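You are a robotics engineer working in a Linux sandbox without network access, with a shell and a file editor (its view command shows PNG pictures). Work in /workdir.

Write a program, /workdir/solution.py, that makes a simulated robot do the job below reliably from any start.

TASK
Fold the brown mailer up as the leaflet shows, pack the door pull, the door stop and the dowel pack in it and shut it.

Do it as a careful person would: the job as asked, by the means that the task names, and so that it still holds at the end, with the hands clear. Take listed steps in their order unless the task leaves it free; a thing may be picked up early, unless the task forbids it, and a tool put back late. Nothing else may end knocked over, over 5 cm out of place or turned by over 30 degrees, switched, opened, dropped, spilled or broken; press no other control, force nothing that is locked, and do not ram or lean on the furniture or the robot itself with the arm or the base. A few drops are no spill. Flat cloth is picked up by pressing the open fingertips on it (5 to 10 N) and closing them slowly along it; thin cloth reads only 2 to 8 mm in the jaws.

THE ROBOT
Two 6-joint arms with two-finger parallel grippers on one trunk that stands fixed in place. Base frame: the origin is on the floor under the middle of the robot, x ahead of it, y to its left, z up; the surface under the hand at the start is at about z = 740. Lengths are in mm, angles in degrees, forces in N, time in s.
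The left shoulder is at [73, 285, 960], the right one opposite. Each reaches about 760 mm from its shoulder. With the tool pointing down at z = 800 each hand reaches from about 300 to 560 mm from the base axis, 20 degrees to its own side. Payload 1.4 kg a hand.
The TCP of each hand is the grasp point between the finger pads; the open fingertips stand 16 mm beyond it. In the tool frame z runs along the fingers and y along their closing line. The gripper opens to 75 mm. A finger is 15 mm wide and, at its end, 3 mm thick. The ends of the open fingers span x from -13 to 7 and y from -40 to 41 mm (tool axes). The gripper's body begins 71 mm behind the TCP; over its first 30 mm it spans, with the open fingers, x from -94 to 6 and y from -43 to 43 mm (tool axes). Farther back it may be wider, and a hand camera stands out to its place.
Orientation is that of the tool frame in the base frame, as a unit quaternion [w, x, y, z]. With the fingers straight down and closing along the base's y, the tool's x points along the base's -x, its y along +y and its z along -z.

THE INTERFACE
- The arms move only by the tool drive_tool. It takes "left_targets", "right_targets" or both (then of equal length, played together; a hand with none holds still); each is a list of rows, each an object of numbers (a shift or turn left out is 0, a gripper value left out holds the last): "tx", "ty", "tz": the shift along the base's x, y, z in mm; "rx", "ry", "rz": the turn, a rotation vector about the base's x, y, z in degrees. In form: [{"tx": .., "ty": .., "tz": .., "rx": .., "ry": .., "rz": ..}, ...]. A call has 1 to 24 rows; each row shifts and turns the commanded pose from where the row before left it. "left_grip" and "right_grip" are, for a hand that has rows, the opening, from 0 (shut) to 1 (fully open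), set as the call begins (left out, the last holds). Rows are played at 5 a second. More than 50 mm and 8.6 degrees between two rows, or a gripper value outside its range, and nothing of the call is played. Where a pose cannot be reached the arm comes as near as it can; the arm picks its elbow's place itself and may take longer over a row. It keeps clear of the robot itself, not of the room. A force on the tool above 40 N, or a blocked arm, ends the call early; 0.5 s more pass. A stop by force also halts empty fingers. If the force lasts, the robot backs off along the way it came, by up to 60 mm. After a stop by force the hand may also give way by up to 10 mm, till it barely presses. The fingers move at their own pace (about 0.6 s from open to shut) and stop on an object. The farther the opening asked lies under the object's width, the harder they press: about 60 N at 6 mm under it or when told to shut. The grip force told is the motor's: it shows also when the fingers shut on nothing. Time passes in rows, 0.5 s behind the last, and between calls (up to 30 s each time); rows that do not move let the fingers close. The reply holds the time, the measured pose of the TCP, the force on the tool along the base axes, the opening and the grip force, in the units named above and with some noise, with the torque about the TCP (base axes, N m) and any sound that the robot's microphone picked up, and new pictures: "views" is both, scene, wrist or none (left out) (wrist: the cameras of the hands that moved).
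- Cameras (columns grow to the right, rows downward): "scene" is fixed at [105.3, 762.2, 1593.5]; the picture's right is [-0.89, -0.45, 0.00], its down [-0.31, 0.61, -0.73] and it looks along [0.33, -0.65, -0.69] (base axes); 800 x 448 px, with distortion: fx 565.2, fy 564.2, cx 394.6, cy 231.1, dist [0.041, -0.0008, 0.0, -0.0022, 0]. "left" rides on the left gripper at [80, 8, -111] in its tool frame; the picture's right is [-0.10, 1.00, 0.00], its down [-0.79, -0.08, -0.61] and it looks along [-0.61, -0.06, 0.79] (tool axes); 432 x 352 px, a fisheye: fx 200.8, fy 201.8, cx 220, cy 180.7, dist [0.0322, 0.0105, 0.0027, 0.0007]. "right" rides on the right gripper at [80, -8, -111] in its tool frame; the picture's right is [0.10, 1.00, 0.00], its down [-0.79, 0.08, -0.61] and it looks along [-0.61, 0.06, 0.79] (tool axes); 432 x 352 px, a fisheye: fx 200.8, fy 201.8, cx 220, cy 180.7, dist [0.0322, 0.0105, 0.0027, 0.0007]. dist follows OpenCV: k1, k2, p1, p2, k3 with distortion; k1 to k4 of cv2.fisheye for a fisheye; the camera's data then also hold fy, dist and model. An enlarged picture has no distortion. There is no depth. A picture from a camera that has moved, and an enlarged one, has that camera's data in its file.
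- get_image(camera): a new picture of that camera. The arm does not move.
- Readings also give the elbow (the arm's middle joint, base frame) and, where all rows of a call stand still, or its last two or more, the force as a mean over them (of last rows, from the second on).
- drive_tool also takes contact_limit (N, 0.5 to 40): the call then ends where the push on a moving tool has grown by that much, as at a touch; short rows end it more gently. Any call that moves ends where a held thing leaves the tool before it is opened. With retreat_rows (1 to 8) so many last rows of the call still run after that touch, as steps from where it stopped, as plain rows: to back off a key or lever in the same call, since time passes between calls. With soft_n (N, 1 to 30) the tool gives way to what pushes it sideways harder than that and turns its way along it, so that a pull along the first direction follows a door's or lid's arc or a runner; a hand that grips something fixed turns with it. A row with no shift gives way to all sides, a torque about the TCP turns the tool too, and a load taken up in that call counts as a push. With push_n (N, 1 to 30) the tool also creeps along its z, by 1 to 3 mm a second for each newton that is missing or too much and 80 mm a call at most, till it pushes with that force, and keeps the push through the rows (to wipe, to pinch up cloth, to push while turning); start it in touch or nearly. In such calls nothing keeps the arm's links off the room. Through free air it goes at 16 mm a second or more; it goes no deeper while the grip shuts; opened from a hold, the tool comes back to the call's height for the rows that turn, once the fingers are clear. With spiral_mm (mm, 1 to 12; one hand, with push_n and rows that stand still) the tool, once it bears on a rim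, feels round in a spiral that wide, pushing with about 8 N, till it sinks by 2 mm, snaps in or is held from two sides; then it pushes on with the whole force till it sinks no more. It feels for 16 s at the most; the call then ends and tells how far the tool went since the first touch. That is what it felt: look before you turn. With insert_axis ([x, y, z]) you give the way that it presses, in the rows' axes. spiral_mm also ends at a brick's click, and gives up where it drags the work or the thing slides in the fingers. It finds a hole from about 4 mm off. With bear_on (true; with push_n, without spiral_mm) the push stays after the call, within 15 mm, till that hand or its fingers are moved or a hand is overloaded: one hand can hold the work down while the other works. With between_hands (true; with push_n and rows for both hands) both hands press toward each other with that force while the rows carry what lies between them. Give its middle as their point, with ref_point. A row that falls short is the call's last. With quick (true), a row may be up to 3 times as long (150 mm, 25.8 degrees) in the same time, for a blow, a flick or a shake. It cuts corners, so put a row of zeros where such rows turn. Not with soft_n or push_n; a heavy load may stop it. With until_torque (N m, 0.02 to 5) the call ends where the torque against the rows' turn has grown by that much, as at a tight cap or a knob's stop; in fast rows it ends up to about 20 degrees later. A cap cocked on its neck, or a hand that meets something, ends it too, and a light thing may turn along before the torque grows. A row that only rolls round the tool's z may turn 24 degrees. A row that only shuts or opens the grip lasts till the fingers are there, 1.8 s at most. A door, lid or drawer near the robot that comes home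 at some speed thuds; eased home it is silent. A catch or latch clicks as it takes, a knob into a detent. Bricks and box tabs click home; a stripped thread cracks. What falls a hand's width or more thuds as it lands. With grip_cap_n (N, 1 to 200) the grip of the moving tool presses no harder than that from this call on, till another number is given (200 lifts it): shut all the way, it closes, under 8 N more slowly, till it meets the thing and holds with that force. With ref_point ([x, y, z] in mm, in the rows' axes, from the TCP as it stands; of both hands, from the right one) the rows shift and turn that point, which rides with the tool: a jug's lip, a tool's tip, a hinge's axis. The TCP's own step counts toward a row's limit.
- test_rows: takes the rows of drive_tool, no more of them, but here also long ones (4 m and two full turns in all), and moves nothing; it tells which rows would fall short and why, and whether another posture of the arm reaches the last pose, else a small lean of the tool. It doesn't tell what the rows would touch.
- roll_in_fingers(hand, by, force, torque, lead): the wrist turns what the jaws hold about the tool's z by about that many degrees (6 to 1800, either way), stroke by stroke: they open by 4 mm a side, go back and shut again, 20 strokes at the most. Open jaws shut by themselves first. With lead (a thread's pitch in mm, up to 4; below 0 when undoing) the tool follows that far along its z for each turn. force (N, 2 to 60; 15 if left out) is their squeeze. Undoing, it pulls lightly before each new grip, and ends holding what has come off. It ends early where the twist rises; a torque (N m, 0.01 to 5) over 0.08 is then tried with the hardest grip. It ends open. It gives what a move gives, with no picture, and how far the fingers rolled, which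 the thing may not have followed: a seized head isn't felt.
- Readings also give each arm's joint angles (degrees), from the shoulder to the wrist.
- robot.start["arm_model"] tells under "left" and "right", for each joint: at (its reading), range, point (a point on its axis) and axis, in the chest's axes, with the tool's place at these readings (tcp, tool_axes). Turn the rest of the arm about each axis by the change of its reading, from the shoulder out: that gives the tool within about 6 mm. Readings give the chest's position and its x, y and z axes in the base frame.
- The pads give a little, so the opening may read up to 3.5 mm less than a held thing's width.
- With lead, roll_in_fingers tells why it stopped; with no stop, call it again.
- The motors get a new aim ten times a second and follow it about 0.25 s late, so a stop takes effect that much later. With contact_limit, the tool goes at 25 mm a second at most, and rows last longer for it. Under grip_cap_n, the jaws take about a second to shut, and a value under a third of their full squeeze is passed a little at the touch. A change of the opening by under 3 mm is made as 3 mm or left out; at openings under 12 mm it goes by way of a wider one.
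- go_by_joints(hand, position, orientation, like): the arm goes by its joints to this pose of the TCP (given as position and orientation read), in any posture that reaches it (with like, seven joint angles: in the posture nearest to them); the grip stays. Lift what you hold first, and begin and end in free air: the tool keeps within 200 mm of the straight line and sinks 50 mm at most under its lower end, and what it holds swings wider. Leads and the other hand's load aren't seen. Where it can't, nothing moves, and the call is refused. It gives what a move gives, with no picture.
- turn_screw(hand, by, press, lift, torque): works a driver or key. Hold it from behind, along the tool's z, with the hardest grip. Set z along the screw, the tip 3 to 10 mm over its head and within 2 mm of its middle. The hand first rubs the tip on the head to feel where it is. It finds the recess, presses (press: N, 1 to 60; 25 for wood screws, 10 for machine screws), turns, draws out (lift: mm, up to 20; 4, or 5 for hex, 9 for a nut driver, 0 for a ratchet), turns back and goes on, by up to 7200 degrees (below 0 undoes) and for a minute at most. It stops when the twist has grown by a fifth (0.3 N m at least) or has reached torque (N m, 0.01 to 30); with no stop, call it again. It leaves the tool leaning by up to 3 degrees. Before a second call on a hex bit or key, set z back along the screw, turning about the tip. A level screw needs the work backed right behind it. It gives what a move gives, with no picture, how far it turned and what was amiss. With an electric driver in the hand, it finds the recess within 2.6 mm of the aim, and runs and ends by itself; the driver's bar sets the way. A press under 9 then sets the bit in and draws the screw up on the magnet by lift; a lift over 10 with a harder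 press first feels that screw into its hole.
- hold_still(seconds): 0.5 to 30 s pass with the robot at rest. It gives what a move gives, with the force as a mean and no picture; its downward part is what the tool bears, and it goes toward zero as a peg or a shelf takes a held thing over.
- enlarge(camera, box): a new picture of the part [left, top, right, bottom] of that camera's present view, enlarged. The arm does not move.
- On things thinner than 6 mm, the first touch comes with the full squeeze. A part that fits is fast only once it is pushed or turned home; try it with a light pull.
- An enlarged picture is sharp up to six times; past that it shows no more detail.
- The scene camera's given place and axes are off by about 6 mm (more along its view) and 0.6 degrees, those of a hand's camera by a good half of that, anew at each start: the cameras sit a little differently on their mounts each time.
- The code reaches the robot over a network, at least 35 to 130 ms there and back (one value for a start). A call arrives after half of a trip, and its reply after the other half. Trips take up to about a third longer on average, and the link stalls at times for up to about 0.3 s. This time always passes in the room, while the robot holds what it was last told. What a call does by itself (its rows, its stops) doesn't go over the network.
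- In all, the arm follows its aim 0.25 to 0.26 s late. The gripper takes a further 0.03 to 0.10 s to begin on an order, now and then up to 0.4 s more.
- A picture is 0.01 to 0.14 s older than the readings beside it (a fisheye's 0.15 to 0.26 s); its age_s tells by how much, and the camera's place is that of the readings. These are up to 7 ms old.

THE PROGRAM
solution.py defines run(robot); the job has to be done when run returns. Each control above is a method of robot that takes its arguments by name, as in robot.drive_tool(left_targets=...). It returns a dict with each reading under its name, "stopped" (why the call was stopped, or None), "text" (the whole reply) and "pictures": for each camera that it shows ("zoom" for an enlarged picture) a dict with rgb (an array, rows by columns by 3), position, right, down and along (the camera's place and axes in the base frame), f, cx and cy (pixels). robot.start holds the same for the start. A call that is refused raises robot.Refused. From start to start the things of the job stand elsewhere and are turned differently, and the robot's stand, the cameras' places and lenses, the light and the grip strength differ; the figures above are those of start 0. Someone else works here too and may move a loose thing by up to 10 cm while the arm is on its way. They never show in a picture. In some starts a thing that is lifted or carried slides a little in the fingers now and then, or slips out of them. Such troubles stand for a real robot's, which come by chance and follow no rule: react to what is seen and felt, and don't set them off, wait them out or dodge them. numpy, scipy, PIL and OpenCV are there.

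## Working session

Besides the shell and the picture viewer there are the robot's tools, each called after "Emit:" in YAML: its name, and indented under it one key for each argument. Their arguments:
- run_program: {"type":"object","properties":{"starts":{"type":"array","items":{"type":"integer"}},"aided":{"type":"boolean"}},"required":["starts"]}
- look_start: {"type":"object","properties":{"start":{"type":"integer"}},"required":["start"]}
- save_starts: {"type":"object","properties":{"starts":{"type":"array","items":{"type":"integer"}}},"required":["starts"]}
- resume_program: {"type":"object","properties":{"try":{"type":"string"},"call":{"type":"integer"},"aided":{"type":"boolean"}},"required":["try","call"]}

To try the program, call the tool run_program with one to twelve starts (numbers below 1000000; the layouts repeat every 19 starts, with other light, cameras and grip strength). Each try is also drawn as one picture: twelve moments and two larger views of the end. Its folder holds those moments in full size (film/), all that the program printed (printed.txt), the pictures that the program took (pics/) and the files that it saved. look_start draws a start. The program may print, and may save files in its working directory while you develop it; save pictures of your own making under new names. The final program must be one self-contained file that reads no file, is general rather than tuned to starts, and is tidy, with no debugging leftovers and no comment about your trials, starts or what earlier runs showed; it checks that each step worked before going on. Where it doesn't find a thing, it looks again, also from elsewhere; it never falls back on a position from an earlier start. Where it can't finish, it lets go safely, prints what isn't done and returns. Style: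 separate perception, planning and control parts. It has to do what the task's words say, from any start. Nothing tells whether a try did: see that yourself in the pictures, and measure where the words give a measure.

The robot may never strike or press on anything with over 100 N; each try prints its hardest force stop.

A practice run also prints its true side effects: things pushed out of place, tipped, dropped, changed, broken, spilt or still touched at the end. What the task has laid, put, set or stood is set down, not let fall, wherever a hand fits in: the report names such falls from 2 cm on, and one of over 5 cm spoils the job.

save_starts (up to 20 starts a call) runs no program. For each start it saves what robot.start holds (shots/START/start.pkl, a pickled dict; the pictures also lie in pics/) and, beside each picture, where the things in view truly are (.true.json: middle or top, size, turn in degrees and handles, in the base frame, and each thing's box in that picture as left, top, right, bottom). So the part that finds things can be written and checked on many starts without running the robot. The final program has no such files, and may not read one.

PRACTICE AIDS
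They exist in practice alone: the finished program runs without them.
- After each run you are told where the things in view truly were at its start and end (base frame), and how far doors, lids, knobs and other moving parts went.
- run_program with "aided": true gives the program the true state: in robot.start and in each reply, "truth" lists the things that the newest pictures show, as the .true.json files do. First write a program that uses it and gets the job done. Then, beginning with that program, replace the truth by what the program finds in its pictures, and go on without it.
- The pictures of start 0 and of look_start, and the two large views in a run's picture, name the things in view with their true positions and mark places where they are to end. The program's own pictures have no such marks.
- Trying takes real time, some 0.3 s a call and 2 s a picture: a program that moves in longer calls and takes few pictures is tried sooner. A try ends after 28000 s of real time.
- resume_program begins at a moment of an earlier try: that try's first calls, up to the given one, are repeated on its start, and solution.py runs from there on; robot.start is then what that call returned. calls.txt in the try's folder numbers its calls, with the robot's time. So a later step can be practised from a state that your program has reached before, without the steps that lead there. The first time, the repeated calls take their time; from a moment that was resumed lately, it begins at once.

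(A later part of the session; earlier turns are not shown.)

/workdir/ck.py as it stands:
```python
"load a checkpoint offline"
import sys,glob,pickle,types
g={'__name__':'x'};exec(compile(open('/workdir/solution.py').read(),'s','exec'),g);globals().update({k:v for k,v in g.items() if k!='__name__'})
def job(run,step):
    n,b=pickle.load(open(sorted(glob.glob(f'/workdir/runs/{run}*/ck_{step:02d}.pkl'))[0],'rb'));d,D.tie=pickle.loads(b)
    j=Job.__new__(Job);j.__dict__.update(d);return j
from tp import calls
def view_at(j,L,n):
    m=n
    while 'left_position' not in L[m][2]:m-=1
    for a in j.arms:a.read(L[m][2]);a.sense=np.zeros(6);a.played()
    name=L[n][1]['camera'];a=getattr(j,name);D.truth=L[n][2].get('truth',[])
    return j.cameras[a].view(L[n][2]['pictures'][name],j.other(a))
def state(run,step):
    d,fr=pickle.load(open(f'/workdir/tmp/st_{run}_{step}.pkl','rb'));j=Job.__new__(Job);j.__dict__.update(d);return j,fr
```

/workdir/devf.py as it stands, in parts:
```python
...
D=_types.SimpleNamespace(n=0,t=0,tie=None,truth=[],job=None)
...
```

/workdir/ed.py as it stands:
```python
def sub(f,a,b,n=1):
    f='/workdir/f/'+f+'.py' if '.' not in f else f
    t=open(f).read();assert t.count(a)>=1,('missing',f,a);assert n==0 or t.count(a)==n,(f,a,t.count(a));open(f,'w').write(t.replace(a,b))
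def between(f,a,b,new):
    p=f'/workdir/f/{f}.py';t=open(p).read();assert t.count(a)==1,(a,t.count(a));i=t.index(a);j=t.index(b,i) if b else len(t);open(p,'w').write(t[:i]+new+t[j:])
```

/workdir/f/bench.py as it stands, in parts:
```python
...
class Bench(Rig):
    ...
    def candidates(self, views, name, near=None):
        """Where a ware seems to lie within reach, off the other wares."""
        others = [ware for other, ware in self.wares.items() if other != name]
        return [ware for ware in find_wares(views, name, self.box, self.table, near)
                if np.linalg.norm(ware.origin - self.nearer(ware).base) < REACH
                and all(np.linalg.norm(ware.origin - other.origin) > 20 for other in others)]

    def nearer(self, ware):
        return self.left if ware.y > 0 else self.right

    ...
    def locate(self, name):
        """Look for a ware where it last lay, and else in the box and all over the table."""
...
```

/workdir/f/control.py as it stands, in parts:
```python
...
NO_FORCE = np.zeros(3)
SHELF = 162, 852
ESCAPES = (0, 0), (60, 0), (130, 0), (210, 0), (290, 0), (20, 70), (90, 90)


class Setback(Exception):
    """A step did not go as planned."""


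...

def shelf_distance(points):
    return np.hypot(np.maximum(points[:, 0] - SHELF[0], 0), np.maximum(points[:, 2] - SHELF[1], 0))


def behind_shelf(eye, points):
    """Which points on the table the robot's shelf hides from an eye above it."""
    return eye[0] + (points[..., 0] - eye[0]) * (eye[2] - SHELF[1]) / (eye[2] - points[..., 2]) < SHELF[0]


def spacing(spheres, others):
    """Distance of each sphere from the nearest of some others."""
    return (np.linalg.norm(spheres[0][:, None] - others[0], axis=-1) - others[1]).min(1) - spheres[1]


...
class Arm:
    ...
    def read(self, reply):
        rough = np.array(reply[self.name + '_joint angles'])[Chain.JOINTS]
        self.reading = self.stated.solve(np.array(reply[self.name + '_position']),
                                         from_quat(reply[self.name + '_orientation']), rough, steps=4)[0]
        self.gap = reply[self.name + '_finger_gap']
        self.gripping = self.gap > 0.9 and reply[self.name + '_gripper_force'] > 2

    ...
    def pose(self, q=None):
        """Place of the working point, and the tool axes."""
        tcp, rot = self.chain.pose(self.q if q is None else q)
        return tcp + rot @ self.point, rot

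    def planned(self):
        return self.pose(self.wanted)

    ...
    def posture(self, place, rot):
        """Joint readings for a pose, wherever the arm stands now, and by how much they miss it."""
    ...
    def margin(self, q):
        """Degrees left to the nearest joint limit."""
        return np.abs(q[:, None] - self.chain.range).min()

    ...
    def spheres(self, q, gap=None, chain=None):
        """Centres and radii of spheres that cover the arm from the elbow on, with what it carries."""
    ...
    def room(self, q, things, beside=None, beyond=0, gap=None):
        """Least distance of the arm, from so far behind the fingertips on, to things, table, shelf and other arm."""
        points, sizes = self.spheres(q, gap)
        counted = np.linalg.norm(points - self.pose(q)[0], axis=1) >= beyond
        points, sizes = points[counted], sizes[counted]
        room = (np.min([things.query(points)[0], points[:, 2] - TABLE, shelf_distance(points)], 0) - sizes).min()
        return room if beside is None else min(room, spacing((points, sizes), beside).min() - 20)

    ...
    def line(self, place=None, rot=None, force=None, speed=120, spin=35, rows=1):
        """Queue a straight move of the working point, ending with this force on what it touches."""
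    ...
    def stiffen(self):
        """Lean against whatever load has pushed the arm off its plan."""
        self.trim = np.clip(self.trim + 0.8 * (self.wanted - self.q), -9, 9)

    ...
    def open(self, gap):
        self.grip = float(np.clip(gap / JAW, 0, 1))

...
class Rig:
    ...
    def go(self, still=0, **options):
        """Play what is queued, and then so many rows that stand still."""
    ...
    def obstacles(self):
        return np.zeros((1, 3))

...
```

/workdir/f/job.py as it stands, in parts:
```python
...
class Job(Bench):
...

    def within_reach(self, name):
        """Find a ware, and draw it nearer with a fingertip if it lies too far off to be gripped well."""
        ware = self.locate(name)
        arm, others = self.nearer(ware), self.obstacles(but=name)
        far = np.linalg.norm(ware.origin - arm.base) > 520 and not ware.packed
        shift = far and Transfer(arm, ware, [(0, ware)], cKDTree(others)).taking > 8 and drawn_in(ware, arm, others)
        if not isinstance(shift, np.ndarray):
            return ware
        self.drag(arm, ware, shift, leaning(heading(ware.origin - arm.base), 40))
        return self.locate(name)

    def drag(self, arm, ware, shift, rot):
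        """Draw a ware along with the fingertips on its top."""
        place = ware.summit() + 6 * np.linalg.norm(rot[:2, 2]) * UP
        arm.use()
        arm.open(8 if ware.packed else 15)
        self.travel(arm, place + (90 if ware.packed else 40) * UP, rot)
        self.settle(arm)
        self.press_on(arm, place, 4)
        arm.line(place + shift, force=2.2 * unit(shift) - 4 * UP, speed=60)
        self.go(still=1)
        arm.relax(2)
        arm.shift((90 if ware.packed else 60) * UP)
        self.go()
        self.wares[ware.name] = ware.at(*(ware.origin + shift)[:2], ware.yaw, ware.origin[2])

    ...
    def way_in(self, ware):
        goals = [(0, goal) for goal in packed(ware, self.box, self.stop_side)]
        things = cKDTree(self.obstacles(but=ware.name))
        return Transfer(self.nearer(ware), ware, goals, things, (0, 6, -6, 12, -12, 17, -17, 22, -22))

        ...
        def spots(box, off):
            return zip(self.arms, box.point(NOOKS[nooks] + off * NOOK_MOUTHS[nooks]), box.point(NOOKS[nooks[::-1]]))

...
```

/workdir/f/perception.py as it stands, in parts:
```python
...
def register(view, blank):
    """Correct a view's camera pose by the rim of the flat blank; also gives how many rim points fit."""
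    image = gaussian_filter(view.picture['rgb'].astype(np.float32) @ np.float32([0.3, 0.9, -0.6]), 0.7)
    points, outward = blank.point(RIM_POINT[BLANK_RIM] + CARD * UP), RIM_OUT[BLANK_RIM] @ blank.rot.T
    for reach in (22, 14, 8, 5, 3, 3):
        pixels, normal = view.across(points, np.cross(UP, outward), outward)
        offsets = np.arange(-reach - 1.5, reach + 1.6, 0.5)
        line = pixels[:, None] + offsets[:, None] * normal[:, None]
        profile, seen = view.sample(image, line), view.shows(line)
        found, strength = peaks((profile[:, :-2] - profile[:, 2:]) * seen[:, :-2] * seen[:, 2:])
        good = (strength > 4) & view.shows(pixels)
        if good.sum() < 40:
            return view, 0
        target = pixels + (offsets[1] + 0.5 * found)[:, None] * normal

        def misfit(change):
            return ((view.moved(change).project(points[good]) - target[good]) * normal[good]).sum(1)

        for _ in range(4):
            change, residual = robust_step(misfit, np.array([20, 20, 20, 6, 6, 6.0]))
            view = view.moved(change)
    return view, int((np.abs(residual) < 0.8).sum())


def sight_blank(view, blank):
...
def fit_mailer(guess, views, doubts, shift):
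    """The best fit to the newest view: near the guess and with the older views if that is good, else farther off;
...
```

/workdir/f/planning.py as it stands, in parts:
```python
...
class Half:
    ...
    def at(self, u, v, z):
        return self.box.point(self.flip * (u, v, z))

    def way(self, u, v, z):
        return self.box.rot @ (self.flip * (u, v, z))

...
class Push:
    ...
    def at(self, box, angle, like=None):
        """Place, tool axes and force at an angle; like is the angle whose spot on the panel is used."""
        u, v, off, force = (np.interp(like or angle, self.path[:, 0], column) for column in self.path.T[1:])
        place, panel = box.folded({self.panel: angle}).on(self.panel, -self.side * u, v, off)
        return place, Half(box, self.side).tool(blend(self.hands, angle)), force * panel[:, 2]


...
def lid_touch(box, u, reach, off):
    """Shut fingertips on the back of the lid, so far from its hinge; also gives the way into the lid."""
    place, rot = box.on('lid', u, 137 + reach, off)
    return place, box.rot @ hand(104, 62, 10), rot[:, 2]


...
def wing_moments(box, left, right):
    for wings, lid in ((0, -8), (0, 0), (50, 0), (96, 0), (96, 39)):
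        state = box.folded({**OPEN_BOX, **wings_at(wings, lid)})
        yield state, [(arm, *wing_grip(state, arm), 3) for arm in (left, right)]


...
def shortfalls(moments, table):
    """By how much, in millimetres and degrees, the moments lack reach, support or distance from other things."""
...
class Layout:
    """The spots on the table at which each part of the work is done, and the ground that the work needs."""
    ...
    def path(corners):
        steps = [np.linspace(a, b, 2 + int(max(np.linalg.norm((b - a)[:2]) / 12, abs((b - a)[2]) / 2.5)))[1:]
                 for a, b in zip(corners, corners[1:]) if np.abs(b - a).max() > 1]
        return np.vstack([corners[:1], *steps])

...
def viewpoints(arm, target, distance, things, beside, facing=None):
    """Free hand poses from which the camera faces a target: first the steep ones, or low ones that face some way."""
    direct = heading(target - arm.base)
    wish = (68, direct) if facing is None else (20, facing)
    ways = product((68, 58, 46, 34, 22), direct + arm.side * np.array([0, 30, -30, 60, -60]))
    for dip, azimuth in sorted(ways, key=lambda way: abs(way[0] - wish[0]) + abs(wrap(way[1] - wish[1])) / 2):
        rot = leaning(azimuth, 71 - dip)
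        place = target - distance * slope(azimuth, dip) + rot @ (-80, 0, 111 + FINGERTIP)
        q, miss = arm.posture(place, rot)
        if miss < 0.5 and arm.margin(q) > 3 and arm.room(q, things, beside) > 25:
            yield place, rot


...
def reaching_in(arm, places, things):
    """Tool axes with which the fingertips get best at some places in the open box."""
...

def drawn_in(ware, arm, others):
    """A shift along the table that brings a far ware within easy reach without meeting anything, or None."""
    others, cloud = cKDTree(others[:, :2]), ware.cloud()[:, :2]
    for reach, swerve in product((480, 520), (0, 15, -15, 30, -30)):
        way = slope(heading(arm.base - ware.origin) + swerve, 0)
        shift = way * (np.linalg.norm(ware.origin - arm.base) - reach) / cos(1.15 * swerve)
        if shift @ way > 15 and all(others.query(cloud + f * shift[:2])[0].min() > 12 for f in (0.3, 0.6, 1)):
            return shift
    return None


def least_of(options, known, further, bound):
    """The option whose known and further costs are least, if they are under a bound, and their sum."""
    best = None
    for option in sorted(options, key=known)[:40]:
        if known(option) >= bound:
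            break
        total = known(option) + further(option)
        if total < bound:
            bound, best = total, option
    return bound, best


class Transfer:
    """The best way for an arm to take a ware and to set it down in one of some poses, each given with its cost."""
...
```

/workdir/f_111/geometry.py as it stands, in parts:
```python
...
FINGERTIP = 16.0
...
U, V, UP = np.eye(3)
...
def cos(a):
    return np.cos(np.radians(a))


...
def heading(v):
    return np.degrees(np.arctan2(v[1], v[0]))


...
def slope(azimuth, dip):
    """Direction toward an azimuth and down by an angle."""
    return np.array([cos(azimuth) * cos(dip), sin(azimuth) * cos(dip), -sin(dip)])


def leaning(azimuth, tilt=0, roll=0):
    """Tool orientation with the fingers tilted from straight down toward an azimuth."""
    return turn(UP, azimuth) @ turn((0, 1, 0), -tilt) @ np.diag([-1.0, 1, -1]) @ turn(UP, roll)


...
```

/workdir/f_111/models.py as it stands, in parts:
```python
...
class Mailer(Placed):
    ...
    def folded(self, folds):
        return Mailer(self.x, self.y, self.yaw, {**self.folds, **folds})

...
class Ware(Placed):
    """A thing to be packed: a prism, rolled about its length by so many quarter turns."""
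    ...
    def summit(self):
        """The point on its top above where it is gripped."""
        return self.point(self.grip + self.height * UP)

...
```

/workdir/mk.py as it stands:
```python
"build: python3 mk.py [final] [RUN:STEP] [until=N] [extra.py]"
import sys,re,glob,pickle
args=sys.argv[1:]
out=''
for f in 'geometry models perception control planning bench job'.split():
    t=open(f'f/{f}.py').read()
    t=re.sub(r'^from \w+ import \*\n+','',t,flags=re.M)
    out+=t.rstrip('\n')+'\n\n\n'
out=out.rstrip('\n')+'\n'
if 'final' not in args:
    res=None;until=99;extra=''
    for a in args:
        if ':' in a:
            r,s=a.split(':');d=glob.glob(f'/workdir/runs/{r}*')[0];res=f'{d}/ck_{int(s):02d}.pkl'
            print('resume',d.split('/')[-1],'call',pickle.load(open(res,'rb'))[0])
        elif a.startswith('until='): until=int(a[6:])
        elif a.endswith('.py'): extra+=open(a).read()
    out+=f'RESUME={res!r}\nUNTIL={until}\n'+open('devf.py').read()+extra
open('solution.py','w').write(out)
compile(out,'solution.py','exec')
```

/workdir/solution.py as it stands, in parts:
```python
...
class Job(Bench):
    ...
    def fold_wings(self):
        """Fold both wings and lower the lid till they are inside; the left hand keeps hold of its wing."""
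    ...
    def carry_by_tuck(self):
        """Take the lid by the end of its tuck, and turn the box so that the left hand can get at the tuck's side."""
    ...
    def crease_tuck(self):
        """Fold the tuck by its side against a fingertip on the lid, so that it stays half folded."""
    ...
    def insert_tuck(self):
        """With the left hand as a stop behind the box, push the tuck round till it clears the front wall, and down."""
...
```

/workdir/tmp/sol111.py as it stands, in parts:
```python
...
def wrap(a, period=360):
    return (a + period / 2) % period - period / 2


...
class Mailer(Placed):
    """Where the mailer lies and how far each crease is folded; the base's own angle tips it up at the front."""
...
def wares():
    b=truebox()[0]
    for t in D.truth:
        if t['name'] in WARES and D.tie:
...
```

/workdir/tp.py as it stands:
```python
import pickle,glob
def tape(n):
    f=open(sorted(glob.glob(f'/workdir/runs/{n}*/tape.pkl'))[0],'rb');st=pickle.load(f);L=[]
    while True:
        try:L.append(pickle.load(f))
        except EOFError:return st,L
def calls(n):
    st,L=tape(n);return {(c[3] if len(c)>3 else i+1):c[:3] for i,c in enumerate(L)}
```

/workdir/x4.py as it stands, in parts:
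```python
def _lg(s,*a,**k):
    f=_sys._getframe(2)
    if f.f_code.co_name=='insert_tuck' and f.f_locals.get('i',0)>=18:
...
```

```bash
cd /workdir && sed -n '/^CREASE_PATH/,/^SIDES_UP/p' f/planning.py | head -62; for s in 43 45 52 56 63 70; do grep -A1 "ins TRUE" runs/111_start$s/dbg.txt | grep -v "^--" | tail -2 | cut -c1-200 | sed 's/back=.*lid/lid/; s/Ri=.*tuck/tuck/'; grep "see lid" runs/111_start$s/dbg.txt | tail -2 | head -1 | cut -c1-120; done
```

```text
CREASE_PATH = [(79, 0, 0, 3), (62, 22, 2.5, 3), (55, 50, 3, 3.5), (50, 80, 3, 3.5), (47, 100, 3, 3.5)]
INSERT_PATH = [(46, 90, 48, 2, 0), (48, 121, 45, 3, 0), (59, 121, 45, 3, 3), (70, 116, 44, 2.5, 5.5)]
STRADDLE = 64


def crease_path(box):
    """Keys of (lid, tuck, pull, hold) from how the two stand now till the tuck is well creased."""
    lid, tuck = box.folds['lid'], box.folds['tuck']
    return [(lid, tuck, 0, 3), *(key for key in CREASE_PATH if key[1] > min(tuck, 85) + 10)]


def insert_path(box):
    """Keys of (lid, tuck, depth, push, weight) from how the two stand now till the tuck is behind the front wall."""
    return [(box.folds['lid'], box.folds['tuck'], 52, 0, 0), *INSERT_PATH]


def through(keys, rows):
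    """So many rows from each key to the next."""
    return np.vstack([np.linspace(first, last, rows + 1)[1:] for first, last in zip(keys, keys[1:])])


def tuck_push(box, depth):
    """Open fingers astride the tuck's crease, one tip so far down the tuck; also gives the way to the lid's hinge."""
    tip, across = box.on('tuck', -55, 261.4 + depth, CARD / 2)[0], box.rot @ slope(90, -14)
    rot = turn(across, 8) @ box.rot @ axes(slope(90, 76), U)
    return tip + STRADDLE / 2 * across, rot, unit(box.on('lid', -55, 137)[0] - tip)


def back_stop(box, away):
    """Shut fingers whose straight edge lies along the back wall."""
    return box.point((-45, 72 + away, 52)), box.rot @ axes(slope(1, 10), -V)


def wings_outside(box):
    return box.folds['lid'] < 30 or sum(box.folds[wing] for wing in WINGS) < 120


def ready_to_insert(box, spot):
    """Whether a fingertip can fold the tuck on without pushing the lid down before it."""
    return box.folds['lid'] < 57 and box.folds['tuck'] > 42 and box.apart(spot) < 30


def tuck_inside(box):
    """Whether the tuck's tip is down behind the front wall; a free tuck springs well out of that place."""
    _, v, z = box.local(box.on('tuck', 0, 328)[0])
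    return v > -76 and z < 85


WALLS_UP = {'front': 85, 'back': 88}
SIDES_UP = {f'{side} {panel}': 90 for side in ('left', 'right')
[606] ins TRUE 529 -180 -52.2 tilt 0 lid=66 tuck=126
[606]     A [-54.8 -42.   76.8] B [-53.1  19.6  94.2] err [1.  6.6 3.7] K [ -0.  -50.6 124.7] tip [ -0.  -35.9  59.7] L [-43.   71.7  48.6]
[608] see lid/26 tuck/29 q 0.97 531 -180 -53 d [0.9 0. ] -0.3 lid=64(62) tuck=106(106)
[509] ins TRUE 564 -180 -56.9 tilt 0 lid=67 tuck=132
[509]     A [-51.  -34.6  74.1] B [-50.3  25.7  92.1] err [3.9 9.6 0.5] K [  0.  -51.2 122.7] tip [  0.  -29.5  59.7] L [-38.4  76.4  70.4]
[511] see lid/29 tuck/32 q 0.96 566 -178 -58 d [0.6 2.3] 0.3 lid=65(62) tuck=105(106)
[545] ins TRUE 560 -175 -57.5 tilt 0 lid=66 tuck=129
[545]     A [-50.4 -39.8  79.3] B [-50.8  21.9  96.4] err [2.2 6.5 5. ] K [ -0.  -50.4 123.9] tip [ -0.  -32.8  59.7] L [-42.6  74.8  48.6]
[547] see lid/26 tuck/38 q 0.97 563 -177 -58 d [-0.6 -0.5] -0.2 lid=64(61) tuck=102(105)
[529] ins TRUE 572 -179 -58.0 tilt 0 lid=67 tuck=120
[529]     A [-57.6 -45.5  77.8] B [-55.4  16.7  94. ] err [0.9 2.2 3. ] K [  0.  -51.1 122.7] tip [  0.  -43.1  56.6] L [-46.4  72.5  47. ]
[531] see lid/31 tuck/31 q 0.95 572 -175 -59 d [-2.3  1.8] -0.1 lid=70(67) tuck=100(105)
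[601] ins TRUE 567 -178 -56.4 tilt 0 lid=63 tuck=129
[601]     A [-54.2 -41.1  75.7] B [-53.8  20.7  93. ] err [-0.1  7.7  3.5] K [ -0.  -49.5 128.2] tip [ -0.  -34.   63.5] L [-41.5  73.8  54. ]
[603] see lid/44 tuck/51 q 0.97 568 -178 -57 d [ 0.9 -1.7] -0.8 lid=61(59) tuck=103(106)
[475] ins TRUE 564 -187 -60.6 tilt 0 lid=62 tuck=128
[475]     A [-55.  -35.6  76.6] B [-55.4  26.5  94.3] err [-0.7  8.7  3.4] K [ -0.  -47.4 131.9] tip [ -0.  -34.8  66.5] L [-42.5  76.4  59.1]
[477] see lid/33 tuck/33 q 0.98 569 -184 -61 d [-2.   2.3] 0.3 lid=62(59) tuck=105(106)
```

```bash
cd /workdir && cat > tmp/e_114.py <<'EOF'
from ed import *
import re
t=open('/workdir/f/control.py').read()
i=t.index('def shelf_distance');k=t.index('def spacing(')
blk=t[i:k]
open('/workdir/f/control.py','w').write((t[:i]+t[k:]).replace('SHELF = 162, 852\n',''))
m=open('/workdir/f/models.py').read().rstrip('\n')
open('/workdir/f/models.py','w').write(m+'\n\n\nSHELF = 162, 852\n\n\n'+blk.rstrip('\n').replace('def shelf_distance(points):\n','def shelf_distance(points):\n    """How far points lie from the shelf that juts out of the robot\'s trunk."""\n')+'\n')
sub('planning', """        if miss < 0.5 and arm.margin(q) > 3 and arm.room(q, things, beside) > 25:
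            yield place, rot
""", """        hidden = behind_shelf(target - distance * slope(azimuth, dip), target - (45, 0, 0))
        if miss < 0.5 and not hidden and arm.margin(q) > 3 and arm.room(q, things, beside) > 25:
            yield place, rot
""")
sub('job', """        for _ in range(4):
            if right.pose()[0][2] > right.planned()[0][2] + 2:
                right.line(rows=2)
                self.go(still=2)
                right.stiffen()
""", """        into = lid_touch(box.folded({'lid': 64}), 0, 0, 0)[2]
        for _ in range(5):
            if (right.planned()[0] - right.pose()[0]) @ into > 3:
                right.line(force=right.force + 1.6 * into, rows=2)
                self.go(still=2)
                right.stiffen()
""")
between('job', "    def within_reach(self, name):", "    def drag(self", '''    def within_reach(self, name):
        """Find a ware, and draw it along with a fingertip if it lies too far off or too near to be gripped well."""
        ware = self.locate(name)
        arm, others = self.nearer(ware), self.obstacles(but=name)
        shift = None if ware.packed else handier(ware, arm, others)
        if shift is None or Transfer(arm, ware, [(0, ware)], cKDTree(others)).taking <= 8:
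            return ware
        if shift @ (ware.origin - arm.base) < 0:
            self.drag(arm, ware, shift, leaning(heading(ware.origin - arm.base), 40))
        else:
            self.drag(arm, ware, shift, reaching_in(arm, (ware.summit(), ware.summit() + shift), cKDTree(others)))
        return self.locate(name)

''')
between('planning', "def drawn_in(", "def least_of", '''def handier(ware, arm, others):
    """A shift along the table that brings a ware nearer the arm, or away from the shelf, past all else; or None."""
    others, cloud, distance = cKDTree(others[:, :2]), ware.cloud()[:, :2], np.linalg.norm(ware.origin - arm.base)
    if distance > 520:
        direction, lengths = heading(arm.base - ware.origin), distance - np.array([480, 520])
    else:
        direction, lengths = 0, SHELF[0] + np.array([125, 100]) - ware.x
    for length, swerve in product(lengths[lengths > 15], (0, 15, -15, 30, -30)):
        shift = slope(direction + swerve, 0) * length / cos(1.15 * swerve)
        if all(others.query(cloud + f * shift[:2])[0].min() > 12 for f in (0.3, 0.6, 1)):
            return shift
    return None


''')
EOF
python3 tmp/e_114.py; grep -n "def lid_touch" -A5 f/planning.py; grep -n "def slope" -A4 f/geometry.py;  python3 mk.py; cat > tmp/t_x.py <<'EOF'
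import sys
sys.path.insert(0,'/workdir')
import ck
from ck import *
run='111_start59';j=job(run,17)
for dx,dy,dyaw in ((0,0,0),(-15,0,0),(-30,0,0),(-20,30,0),(0,0,30),(0,0,180),(40,0,0)):
    w=Ware('door stop',213+dx,-378+dy,-53+dyaw,0);j.wares['door stop']=w;a=j.right
    o=j.obstacles(but='door stop');s=handier(w,a,o)
    if s is None: print('none');continue
    pl=(w.summit(),w.summit()+s);r=reaching_in(a,pl,cKDTree(o))
    inf=[(round(m,1),round(a.margin(q)),round(a.room(q,cKDTree(o),beyond=22,gap=15)),round((shelf_distance(a.spheres(q,15,a.stated)[0])-a.spheres(q,15)[1]).min())) for q,m in (a.posture(p,r) for p in (pl[0]+40*UP,*pl))]
    w2=w.at(*(w.origin+s)[:2],w.yaw);way=j.way_in(w2)
    print(dx,dy,dyaw,s.round(),r[:,2].round(2),r[:,0].round(2),inf,round(way.cost),round(way.taking))
    vs=list(viewpoints(a,w.origin,270,cKDTree(j.obstacles()),j.left.spheres(j.left.wanted)));print('   views',len(vs),[(p-r@(-80,0,111+FINGERTIP)).round().tolist() for p,r in vs[:4:2]])
for run in ('111_start57','111_start59','111_start39','111_start46','108_start49'):
    j=job(run,10);L=Layout(j.table,j.left,j.right)
    print(run,[(k,round(v.x),round(v.y),round(v.yaw),round(sum(shortfalls(wing_moments(v,j.left,j.right),j.table)),1)) for k,v in L.spots.items() if k in('wings','right side')])
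for s in (41,42,43,45,46,52,56,57,63,70,39):
    j=job(f'111_start{s}',19);b=j.box;print(s,round(b.x),round(b.y),round(b.yaw),round(b.folds['lid']),round(sum(shortfalls(wing_moments(b,j.left,j.right),j.table)),1))
EOF
python3 tmp/t_x.py
```

```text
155:def lid_touch(box, u, reach, off):
156-    """Shut fingertips on the back of the lid, so far from its hinge; also gives the way into the lid."""
157-    place, rot = box.on('lid', u, 137 + reach, off)
158-    return place, box.rot @ hand(104, 62, 10), rot[:, 2]
159-
160-
71:def slope(azimuth, dip):
72-    """Direction toward an azimuth and down by an angle."""
73-    return np.array([cos(azimuth) * cos(dip), sin(azimuth) * cos(dip), -sin(dip)])
74-
75-
0 0 0 [74.  0. -0.] [ 0.   0.3 -1. ] [-1.  0. -0.] [(np.float64(0.0), 17, 31, 38), (np.float64(0.0), 14, 10, 10), (np.float64(0.0), 29, 17, 20)] 8 2
   views 4 [[158.0, -293.0, 990.0], [206.0, -235.0, 969.0]]
-15 0 0 [89.  0. -0.] [ 0.   0.3 -1. ] [-1.  0. -0.] [(np.float64(0.0), 14, 16, 23), (np.float64(0.0), 11, 10, 10), (np.float64(0.0), 29, 17, 20)] 8 2
   views 3 [[197.0, -277.0, 990.0], [196.0, -190.0, 934.0]]
-30 0 0 [104.   0.  -0.] [ 0.   0.3 -1. ] [-1.  0. -0.] [(np.float64(0.0), 11, 1, 7), (np.float64(0.0), 8, 0, 5), (np.float64(0.0), 29, 17, 20)] 8 2
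   views 0 []
-20 30 0 [94.  0. -0.] [ 0.   0.3 -1. ] [-1.  0. -0.] [(np.float64(0.0), 9, 11, 18), (np.float64(0.0), 6, 10, 10), (np.float64(0.0), 26, 17, 20)] 8 2
   views 0 []
0 0 30 [74.  0. -0.] [ 0.   0.3 -1. ] [-1.  0. -0.] [(np.float64(0.0), 17, 28, 34), (np.float64(0.0), 14, 10, 10), (np.float64(0.0), 30, 16, 18)] 16 10
   views 4 [[158.0, -293.0, 990.0], [206.0, -235.0, 969.0]]
0 0 180 [74.  0. -0.] [ 0.   0.3 -1. ] [-1.  0. -0.] [(np.float64(0.0), 24, 50, 50), (np.float64(0.0), 22, 10, 9), (np.float64(0.0), 38, 31, 41)] 4 0
   views 4 [[158.0, -293.0, 990.0], [206.0, -235.0, 969.0]]
40 0 0 [34.  0. -0.] [ 0.   0.3 -1. ] [-0.  -1.  -0.3] [(np.float64(0.0), 8, 43, 48), (np.float64(0.0), 8, 33, 40), (np.float64(0.0), 12, 33, 74)] 8 2
   views 12 [[159.0, -340.0, 990.0], [191.0, -298.0, 990.0]]
111_start57 [('wings', 430, 0, -88, np.float64(0.3)), ('right side', 455, -10, -94, np.float64(0.8))]
111_start59 [('wings', 430, 15, -82, np.float64(0.3)), ('right side', 425, 20, -82, np.float64(0.3))]
111_start39 [('wings', 430, 0, -88, np.float64(0.4)), ('right side', 440, 20, -88, np.float64(0.4))]
111_start46 [('wings', 430, 0, -88, np.float64(1.2)), ('right side', 440, 20, -88, np.float64(0.2))]
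108_start49 [('wings', 430, 0, -88, np.float64(0.5)), ('right side', 440, 5, -88, np.float64(0.4))]
41 440 23 -86 -2 0.3
42 442 19 -86 -2 0.2
43 437 21 -87 -2 0.6
45 438 22 -86 -1 0.4
46 436 20 -86 1 0.2
52 434 18 -86 -2 0.3
56 438 23 -86 -1 0.3
57 462 34 -90 -11 0.2
63 441 22 -85 -3 0.4
70 436 23 -87 -3 0.3
39 441 20 -86 -1 0.4
```

```bash
cd /workdir && cat > tmp/e_115.py <<'EOF'
from ed import *
between('planning', "def viewpoints(", "def calibration_poses", '''def viewpoints(arm, target, distance, things, beside, facing=None):
    """Free hand poses from which the camera faces a target: first the steep ones, or low ones that face some way."""
    def drawback(way):
        dip, azimuth = way
        hidden = behind_shelf(target - distance * slope(azimuth, dip), target - (45, 0, 0))
        return abs(dip - wish[0]) + abs(wrap(azimuth - wish[1])) / 2 + 100 * hidden

    direct = heading(target - arm.base)
    wish = (68, direct) if facing is None else (20, facing)
    ways = product((68, 58, 46, 34, 22), direct + arm.side * np.array([0, 30, -30, 60, -60]))
    for dip, azimuth in sorted(ways, key=drawback):
        rot = leaning(azimuth, 71 - dip)
        place = target - distance * slope(azimuth, dip) + rot @ (-80, 0, 111 + FINGERTIP)
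        q, miss = arm.posture(place, rot)
        if miss < 0.5 and arm.margin(q) > 3 and arm.room(q, things, beside) > 25:
            yield place, rot


''')
EOF
python3 tmp/e_115.py; sed -n '/def lift_wall/,/def hold_wall/p' f/job.py; sed -n '/^class Pinch/,/^class Push/p;/^def wall_pinch/,/^def front_push/p' f/planning.py
```

```text
    def lift_wall(self, wall):
        """Crease a flat wall so that it stands a little open, and a finger gets under it."""
        arm, least = self.right, {'front': 17, 'back': 11}[wall]
        self.slide_blank(50)
        box = self.inspect(arm, wall)
        if box.folds[wall] >= least:
            return
        pinch = wall_pinch(box, wall, self.table)
        arm.use()
        arm.open(JAW)
        self.travel(arm, pinch.pose(box, -9)[0] + 70 * UP, pinch.tool(box, -9))
        box = self.glance(arm)
        edge, out = box.point((*pinch.edge, 0)), box.rot @ pinch.outward
        arm.use(out, JAW)
        arm.line(edge + pinch.slack * out + 10 * UP, pinch.tool(box, -9), speed=70)
        self.settle(arm)
        arm.line(edge + pinch.slack * out - UP, speed=20)
        arm.line(force=-3 * UP, rows=2)
        self.go(still=1)
        arm.line(edge - 3 * out - UP, force=-3 * UP - 3 * out, speed=15)
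        self.go(still=1)
        crease = edge + out * ((arm.pose()[0] - edge) @ out - JAW) + UP
        arm.use(-out, JAW)
        arm.line(crease, pinch.tool(box, -5), NO_FORCE, rows=3)
        arm.press(-21 * UP)
        self.pry(arm, pinch, crease, 16, 7, pinch.eased)
        arm.line(crease, pinch.tool(box, -5), spin=20)
        self.pry(arm, pinch, crease, Pinch.TILT, 3, JAW)
        arm.relax()
        arm.line(crease + 30 * UP)
        arm.line(crease + 110 * UP, pinch.tool(box, 10), spin=45)
        self.go()
        if wall == 'front':
            self.expect({'front': 25}, 27, 25)
        else:
            self.expect({'base': 0, 'back': 0}, 0, 25)
            self.doubt({'back': 35, 'base+back': 35, 'right back ear': 15})
        require(self.inspect(arm, wall).folds[wall] >= least, f'the {wall} wall did not stay lifted')

    def pry(self, arm, pinch, crease, tilt, seconds, gap):
        """Nip a wall's edge and hold it up till the crease sets; after a small tilt the next nip sits deeper."""
        self.go(still=1)
        arm.open(pinch.shut)
        self.go(still=6, grip_cap_n=pinch.squeeze)
        arm.use(self.box.rot @ -pinch.outward)
        arm.line(crease, pinch.tool(self.box, tilt), spin=tilt / 3)
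        self.go()
        self.wait(seconds)
        arm.open(gap)
        self.go(still=2)

    def sweep(self, arm, push, box, start, end, like=None):
        """Queue a push that turns a panel, or the way back from it; a hand that holds the front wall answers it."""
        for angle in np.linspace(start, end, 1 + int(abs(end - start) / (5 if end > start else 8)))[1:]:
            place, rot, force = push.at(box, angle, like and max(like, angle))
            arm.line(place, rot, force * (1 if end > start else 0.3))
            while self.holder and len(self.holder.queue) < len(arm.queue):
                self.holder.brace(-arm.force, place)

    def hold_base(self, arm, wall, force):
        """Land a fingertip on the base and hold it down; a base that is tipped up is pressed flat."""
        arm.use()
        arm.open(0)
        self.travel(arm, *base_hold(self.box, wall, 85))
        box = self.glance(arm)
        arm.line(*base_hold(box, wall, 12), speed=70)
        arm.line(*base_hold(box, wall), speed=20)
        for tip in np.linspace(box.folds['base'], 0, 1 + int(box.folds['base'] / 3))[1:]:
            arm.line(*base_hold(box.folded({'base': tip}), wall), -2 * UP, speed=30)
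        arm.line(base_hold(box.folded({'base': 0}), wall)[0], force=-force * UP, rows=5)
        self.go(grip_cap_n=FIRM)

    def fold_back_wall(self):
        left, right = self.arms
        if self.inspect(right).folds['back'] >= 76:
            return
        for wall, least in (('front', 10), ('back', 8)):
            if self.box.folds[wall] < least:
                self.lift_wall(wall)
        self.slide_blank(70)
        box = self.box
        place, rot, _ = BACK_PUSH.at(box.folded({'base': 0}), box.folds['back'])
        right.use()
        right.open(0)
        self.travel(right, place + 120 * UP + 70 * box.rot @ U, rot)
        self.go(grip_cap_n=FIRM)
        self.hold_base(left, 'back', 18)
        if self.box.folds['base'] > 4:
            self.box = self.box.folded({'base': 0})
            self.expect({'back': self.box.folds['back']}, 10, 8)
        self.doubts.pop('base+back', None)
        box = self.glance(right, 45)
        start = box.folds['back']
        place, rot, _ = BACK_PUSH.at(box, start)
        right.line(place + 70 * box.rot @ U, rot)
        right.line(place, speed=60)
        self.sweep(right, BACK_PUSH, box, start, 127)
        for angle, force in ((135, 3), (143, 7), (149, 12), (154, 16)):
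            place, rot, into = BACK_PUSH.at(box, angle)
            right.line(place, rot, force * unit(unit(into) - 2 * UP), rows=3)
        self.go(still=5)
        for _ in range(6):
            right.stiffen()
            right.brace()
            self.go(still=3)
        right.line(*BACK_PUSH.at(box, 140), rows=4)
        self.sweep(right, BACK_PUSH, box, 140, 70, like=110)
        right.shift(box.rot @ (120, 40, 60), force=NO_FORCE)
        self.go()
        self.expect({'back': 86}, 25, 20)
        self.doubt({'left back ear': 30, 'right back ear': 30})
        left.relax()
        left.shift(40 * UP, speed=80)
        left.shift(20 * UP, 50)
        self.go()
        self.rest(left)
        require(self.inspect(right, 'back').folds['back'] >= 76, 'the back wall did not stay up')

    def fold_front_wall(self):
        left, right = self.arms
        box = self.inspect(right)
        if box.folds['front'] >= 70:
            return
        if box.folds['front'] < 15:
            self.lift_wall('front')
        box = self.box
        push, start = reachable_front_push(box, left), max(box.folds['front'] - 3, 24)
        place, rot, _ = push.at(box, start)
        left.use()
        left.open(0)
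        self.travel(left, place + box.rot @ FRONT_ENTRY, rot)
        self.go(grip_cap_n=FIRM)
        self.hold_base(right, 'front', 15)
        box = self.box
        left.line(push.at(box, start)[0], speed=50)
        self.sweep(left, push, box, start, 149)
        self.go(still=1)
        self.wait(7)
        self.sweep(left, push, box, 149, 70)
        left.shift(box.rot @ (-20, -30, 70), force=NO_FORCE)
        self.go()
        right.relax()
        right.line(box.point((45, 10, 40)))
        right.line(box.point((70, -25, 105)))
        self.go()
        self.expect({'front': 82}, 25)
        self.rest(right)
        require(self.inspect(left, 'front').folds['front'] >= 70, 'the front wall did not stay up')

    def hold_wall(self, arm, spot, angle):
class Pinch:
    """The first lift of a flat wall: the open hand stands astride it, nips its edge and tilts about its crease."""
    TILT = 60

    def __init__(self, edge, outward, slack, shut, eased, squeeze):
        self.edge, self.outward, self.slack = edge, outward, slack
        self.shut, self.eased, self.squeeze = shut, eased, squeeze

    def tool(self, box, tilt):
        return box.rot @ axes(self.outward * sin(tilt) - UP * cos(tilt), U)

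    def pose(self, box, tilt):
        """The middle of the fingertips while the inner one is on the crease."""
        across = (self.outward * cos(tilt) + UP * sin(tilt)) * JAW / 2
        return box.point(np.array([*self.edge, CARD]) - JAW * self.outward + across), self.tool(box, tilt)


class Push:
def wall_pinch(box, wall, table):
    """The back wall is lifted by its ear, the front wall at a place where the table bears the outer finger."""
    if wall == 'back':
        return Pinch((124, 133.8), V, 4, 50, 71, 20)
    u = max((40, -40), key=lambda u: min(25, table.inset(box.point((u, -146, 0)))))
    return Pinch((u, -136.5), -V, 7, 64, JAW, 14)


BACK_PUSH = Push(
    'back', [(17, 65, 272, 24, 0.5), (42, 65, 272, 13, 1), (63, 65, 189, 9, 1.2), (85, 65, 150, 8, 2),
             (110, 60, 118, 7, 2.5), (142, 55, 116, 4, 4)],
    [(17, axes((-0.9, -0.1, -0.42), (0, -1, 0.1))), (45, axes((-0.9, -0.25, -0.3), (0, -0.7, 0.7))),
     (70, axes((-0.8, -0.45, -0.35), (0, -0.9, 0.45))), (110, axes((-0.5, -0.5, -0.7), (0, -1, -0.1))),
     (160, axes((-0.2, -0.1, -1), (0, -1, 0)))])
FRONT_ENTRY = np.array([-15, -35, 0])
EAR_HANDS = {'back': [(-30, hand(207, 28, 89)), (55, hand(182, 35, 100)), (143, hand(138, 35, 101))],
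             'front': [(-30, hand(135, 52, -10)), (60, hand(162, 41, 0)), (143, hand(175, 43, 35))]}


def front_push(swing=0):
```

```bash
cd /workdir && f(){ echo "## $1"; awk -F'[][]' -v a=$2 -v b=$3 '$2>=a && $2<=b' runs/111_start$1/dbg.txt | grep -v "true d" | cut -c1-170; }; f 39 130 149; f 46 140 157; f 46 205 232; f 57 190 215
```

```text
## 39
[132] see q 0.99 388 -38 -129 d [ 0.1 -0.8] 0.2 
[132] == 6 lift the front wall  t=283 cpu=15
[134] see front/46 q 0.96 388 -37 -129 d [-0.5 -1.6] 0.1 
[148] STOP stopped in row 1 (right hand): the force on the tool passed its limit at 40 N (the readings are from after the stop); the commanded pose is now the measured on
[148] SETBACK a move was cut short ['lift_wall:2521', 'pry:2543', 'new:3080', 'go:1280', 'play:1297']
[148]  l tip [-306.6 -430.3  220.3] err [0. 0. 0.] [0. 0. 0.] gap 0.0
[148]  r tip [ 44.9 -69.    6. ] err [0. 0. 0.] [0. 0. 0.] gap 70.7
[149]  TRUE 386 -37 -129.9 tilt 0 front=35
## 46
[142] see q 0.99 407 -32 -129 d [-1.5  0.9] 0.0 
[142] == 6 lift the front wall  t=296 cpu=14
[144] see front/44 q 0.97 405 -32 -129 d [-0.9 -0.6] 0.0 
[156] STOP stopped in row 17 (right hand): the force on the tool passed its limit at 48 N (the readings are from after the stop); the commanded pose is now the measured o
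[156] SETBACK a move was cut short ['lift_wall:2521', 'pry:2540', 'new:3080', 'go:1280', 'play:1297']
[156]  l tip [-288.3 -441.6  219.5] err [0. 0. 0.] [0. 0. 0.] gap 0.0
[156]  r tip [ 29.3 -64.9   3. ] err [0. 0. 0.] [0. 0. 0.] gap 65.0
[157]  TRUE 411 -27 -129.2 tilt 0 front=28
## 46
[207] see back/269 Lbe/2 Rbe/21 q 0.98 416 -25 -128 d [-2.2  1. ] -0.2 front=27(28) back=89(86) Rfe=4(0) Rbe=-12(-14)
[207] == 9 fold the front wall up  t=476 cpu=23
[210] see back/314 Lbe/2 Rbe/28 q 0.88 416 -25 -128 d [-1.7  1.3] -0.1 front=24(28) back=89(86) Rbe=-11(-14)
[219] see front/102 q 0.37 0.91 433 -34 -140 d [-0.1 -0.7] -0.5 front=51(55) back=81(81) Rbe=-12(-14)
[219] SETBACK the front wall did not stay up ['fold_front_wall:2641']
[219]  l tip [  21.9 -119.1  224.4] err [-1.2  0.4 -0.9] [-0.3  0.3  0.1] gap 0.0
[219]  r tip [423.9 212.  219.8] err [ 2.  -2.3 -0.2] [ 0.  -0.3 -0.1] gap 0.0
[220]  TRUE 434 -34 -139.2 tilt 0 back=81 front=55 Rbe=-14
[226] see front/53 back/273 lid/198 tuck/25 Rfe/27 Rbe/19 Rw/62 Lfe/4 Lbe/7 Lw/9 q 0.98 439 -33 -140 d [-4.4  2.4] -0.8 front=53(55) back=84(81) Rbe=-12(-14) Lbe=-12(-14)
[229] see front/101 back/370 lid/247 tuck/33 Rfe/47 Rbe/34 Rw/71 Lfe/7 Lbe/3 Lw/10 q 0.84 438 -33 -140 d [-4.   1.9] -0.6 front=54(55) back=84(81) Rbe=-12(-14) Lfe=-5(1) 
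## 57
[192] see back/255 Lbe/2 Rbe/5 q 0.98 400 -37 -129 d [-3.3  1.9] -0.2 front=28(27) back=90(93) lid=-2(-6) Rbe=-26(-34) Lbe=0(-34)
[192] == 9 fold the front wall up  t=444 cpu=27
[195] see back/322 Lbe/2 Rbe/24 q 0.89 398 -36 -129 d [-2.8  0.6] -0.1 front=27(27) back=91(92) lid=-4(-6) Rbe=-31(-34)
[205] see front/101 q 0.43 0.91 417 -47 -142 d [-0.2 -1.8] -0.6 front=53(54) back=86(87) lid=-4(-6) Rbe=-32(-34)
[205] SETBACK the front wall did not stay up ['fold_front_wall:2641']
[205]  l tip [  22.7 -122.9  219.6] err [-0.7  0.4 -3.4] [-0.7 -0.2  0.5] gap 0.0
[205]  r tip [399.3 230.4 221.9] err [5.1 3.2 1.9] [ 1.2 -1.4 -0.1] gap 0.0
[206]  TRUE 418 -48 -141.0 tilt 0 back=87 front=54 lid=-6 Rbe=-34
[212] see front/56 back/293 lid/201 tuck/33 Rfe/27 Rbe/12 Rw/61 Lfe/4 Lbe/5 Lw/12 q 0.98 423 -49 -141 d [-3.3  3. ] -0.5 front=53(54) back=88(87) lid=-7(-6) Rbe=-33(-34) 
[215] see front/98 back/371 lid/226 tuck/55 Rfe/49 Rbe/33 Rw/67 Lfe/1 Lbe/3 Lw/11 q 0.89 422 -48 -141 d [-2.7  2.1] -0.4 front=53(54) back=88(87) lid=-6(-6) Rbe=-33(-34) 
```

```bash
cd /workdir && sed -n 62,76p devf.py | cut -c1-200; python3 mk.py x4.py; cat > tmp/t_q.py <<'EOF'
import sys
sys.path.insert(0,'/workdir')
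import ck
from ck import *
run='111_start39';L=calls(run);j=job(run,19)
for n,box,d in ((465,Mailer(522,15,-86,{**j.box.folds,'lid':40,'left wing':90,'right wing':90}),{'lid':10,'tuck':7,'left wing':7,'right wing':7}),(481,Mailer(525,15,-88,{**j.box.folds,'lid':23,'left wing':82,'right wing':90}),{'lid':7,'tuck':7,'left wing':7,'right wing':7})):
    v=view_at(j,L,n)
    f=fit_mailer(box,[v],d,12);print(n,round(f.quality,2),f.box.x,f.box.y,f.box.yaw,f.box.folds['lid'])
run='111_start59';L=calls(run);j=job(run,3);w=j.wares['door stop']
for n in (96,464,468):
    v=view_at(j,L,n);print([(round(x.x),round(x.y),round(x.yaw)) for x in j.candidates([v],'door stop',w)])
EOF
python3 tmp/t_q.py
```

```text
_fit=MailerFit.__init__
def _fit2(s,*a,**k):_fit(s,*a,**k);D.fits.append(s.quality)
MailerFit.__init__=_fit2;D.fits=[]
def _abs0(s,view):
    D.fits=[]
    with open(f'ab_{D.n:04d}.pkl','wb') as f:_pk.dump((s.box,[_lean(v) for v in [*s.views[-2:],view]],{**dict.fromkeys(s.loose(),7),**s.doubts},s.shift,truebox()[:2]),f)
def _lean(v):
    v=copy.copy(v)
    for k in('logs','yellowness','redness','brightness'):v.__dict__.pop(k,None)
    return v
def _abs(s,ok,x,view):
    b,F,t=truebox();e=s.box
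    txt=' '.join(f'{short(k)}={e.folds[k]:.0f}'+(f'({F[k]:.0f})' if k in F else '') for k in PANELS if k not in s.locked and (abs(e.folds[k])>4 or abs(F.get(k,0))>4) or k in F and abs(F[k]-e.folds[k])
    say('see' if ok else 'NOT SEEN',*[f'{short(k)}/{s.lead_of.get(k,-1):.0f}' for k,v in s.doubts.items() if v>=20],'q',' '.join(f'{q:.2f}' for q in D.fits),f'{e.x:.0f} {e.y:.0f} {wrap(e.yaw):.0f}',*(
wrapm(Job,'absorb',_abs,_abs0)
465 0.71 526.1764617940765 16.3613115985482 -86.76421215881017 40
481 0.66 522.5730201786702 13.321314605550386 -87.31251857006075 22.496288640118177
[(213, -379, 306)]Traceback (most recent call last):
  File "/workdir/tmp/t_q.py", line 11, in <module>
    v=view_at(j,L,n);print([(round(x.x),round(x.y),round(x.yaw)) for x in j.candidates([v],'door stop',w)])
  File "/workdir/ck.py", line 12, in view_at
    name=L[n][1]['camera'];a=getattr(j,name);D.truth=L[n][2].get('truth',[])
                             ~~~~~~~^^^^^^^^
AttributeError: 'Job' object has no attribute 'scene'
```

```bash
cd /workdir && sed -i 's/^def _abs0(s,view):/def _abs0(s,view,*a):/; s/^def _abs(s,ok,x,view):/def _abs(s,ok,x,view,*a):/' devf.py && grep -n "def wrapm" -A10 devf.py | cut -c1-160; python3 mk.py x4.py; cat > tmp/t_dry.py <<'EOF'
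import sys,os
sys.path.insert(0,'/workdir')
import ck
from ck import *
os.chdir('/workdir/tmp')
def stub(j):
    def go(still=0,**k):
        for a in j.arms:
            if a.queue: a.aim=a.queue[-1]
            a.queue=[];a.reading=a.wanted-(a.q-a.reading)+0.4
    j.go=go;j.wait=lambda s:None;j.glance=lambda *a:j.box;j.nip=lambda *a:None;j.inspect=lambda *a,**k:j.box
    return j
for run in ('111_start57','111_start41'):
    j=stub(job(run,19));D.job=j
    j.fold_wings();print('wings ok',j.box.folds['lid'])
    j.carry_by_tuck();j.crease_tuck();j.insert_tuck();print('tuck ok')
j=stub(job('111_start59',17));D.job=j
w=Ware('door stop',213,-378,-53,0);j.wares['door stop']=w;j.locate=lambda n:j.wares[n]
w=j.within_reach('door stop');print(w.x,w.y)
j.wares['dowel pack']=Ware('dowel pack',681,-219,-35,0);w=j.within_reach('dowel pack');print(w.x,w.y)
EOF
python3 tmp/t_dry.py; python3 -m pyflakes solution.py 2>&1 | head -5; awk 'length>120' f/*.py | wc -l
```

```text
49:def wrapm(cls,name,after=None,before=None):
50-    old=getattr(cls,name)
51-    def new(s,*a,**k):
52-        x=before and before(s,*a,**k)
53-        r=old(s,*a,**k)
54-        after and after(s,r,x,*a,**k)
55-        return r
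56-    setattr(cls,name,new)
57-def _tie(s,*a):
58-    t=[t for t in D.truth if t['name']=='brown mailer']
59-    if not t and 'truth' in s.robot.start: s.robot.get_image(camera='scene');t=[t for t in D.truth if t['name']=='brown mailer']
wings ok 40
tuck ok
wings ok 40
tuck ok
287.0 -378.0
535.9681973693864 -237.91719164747136
python3.13: No module named pyflakes
0
```

```bash
cd /workdir && rm -rf f_112 && cp -r f f_112 && cp solution.py tmp/sol112.py
```

```text
(no output)
```

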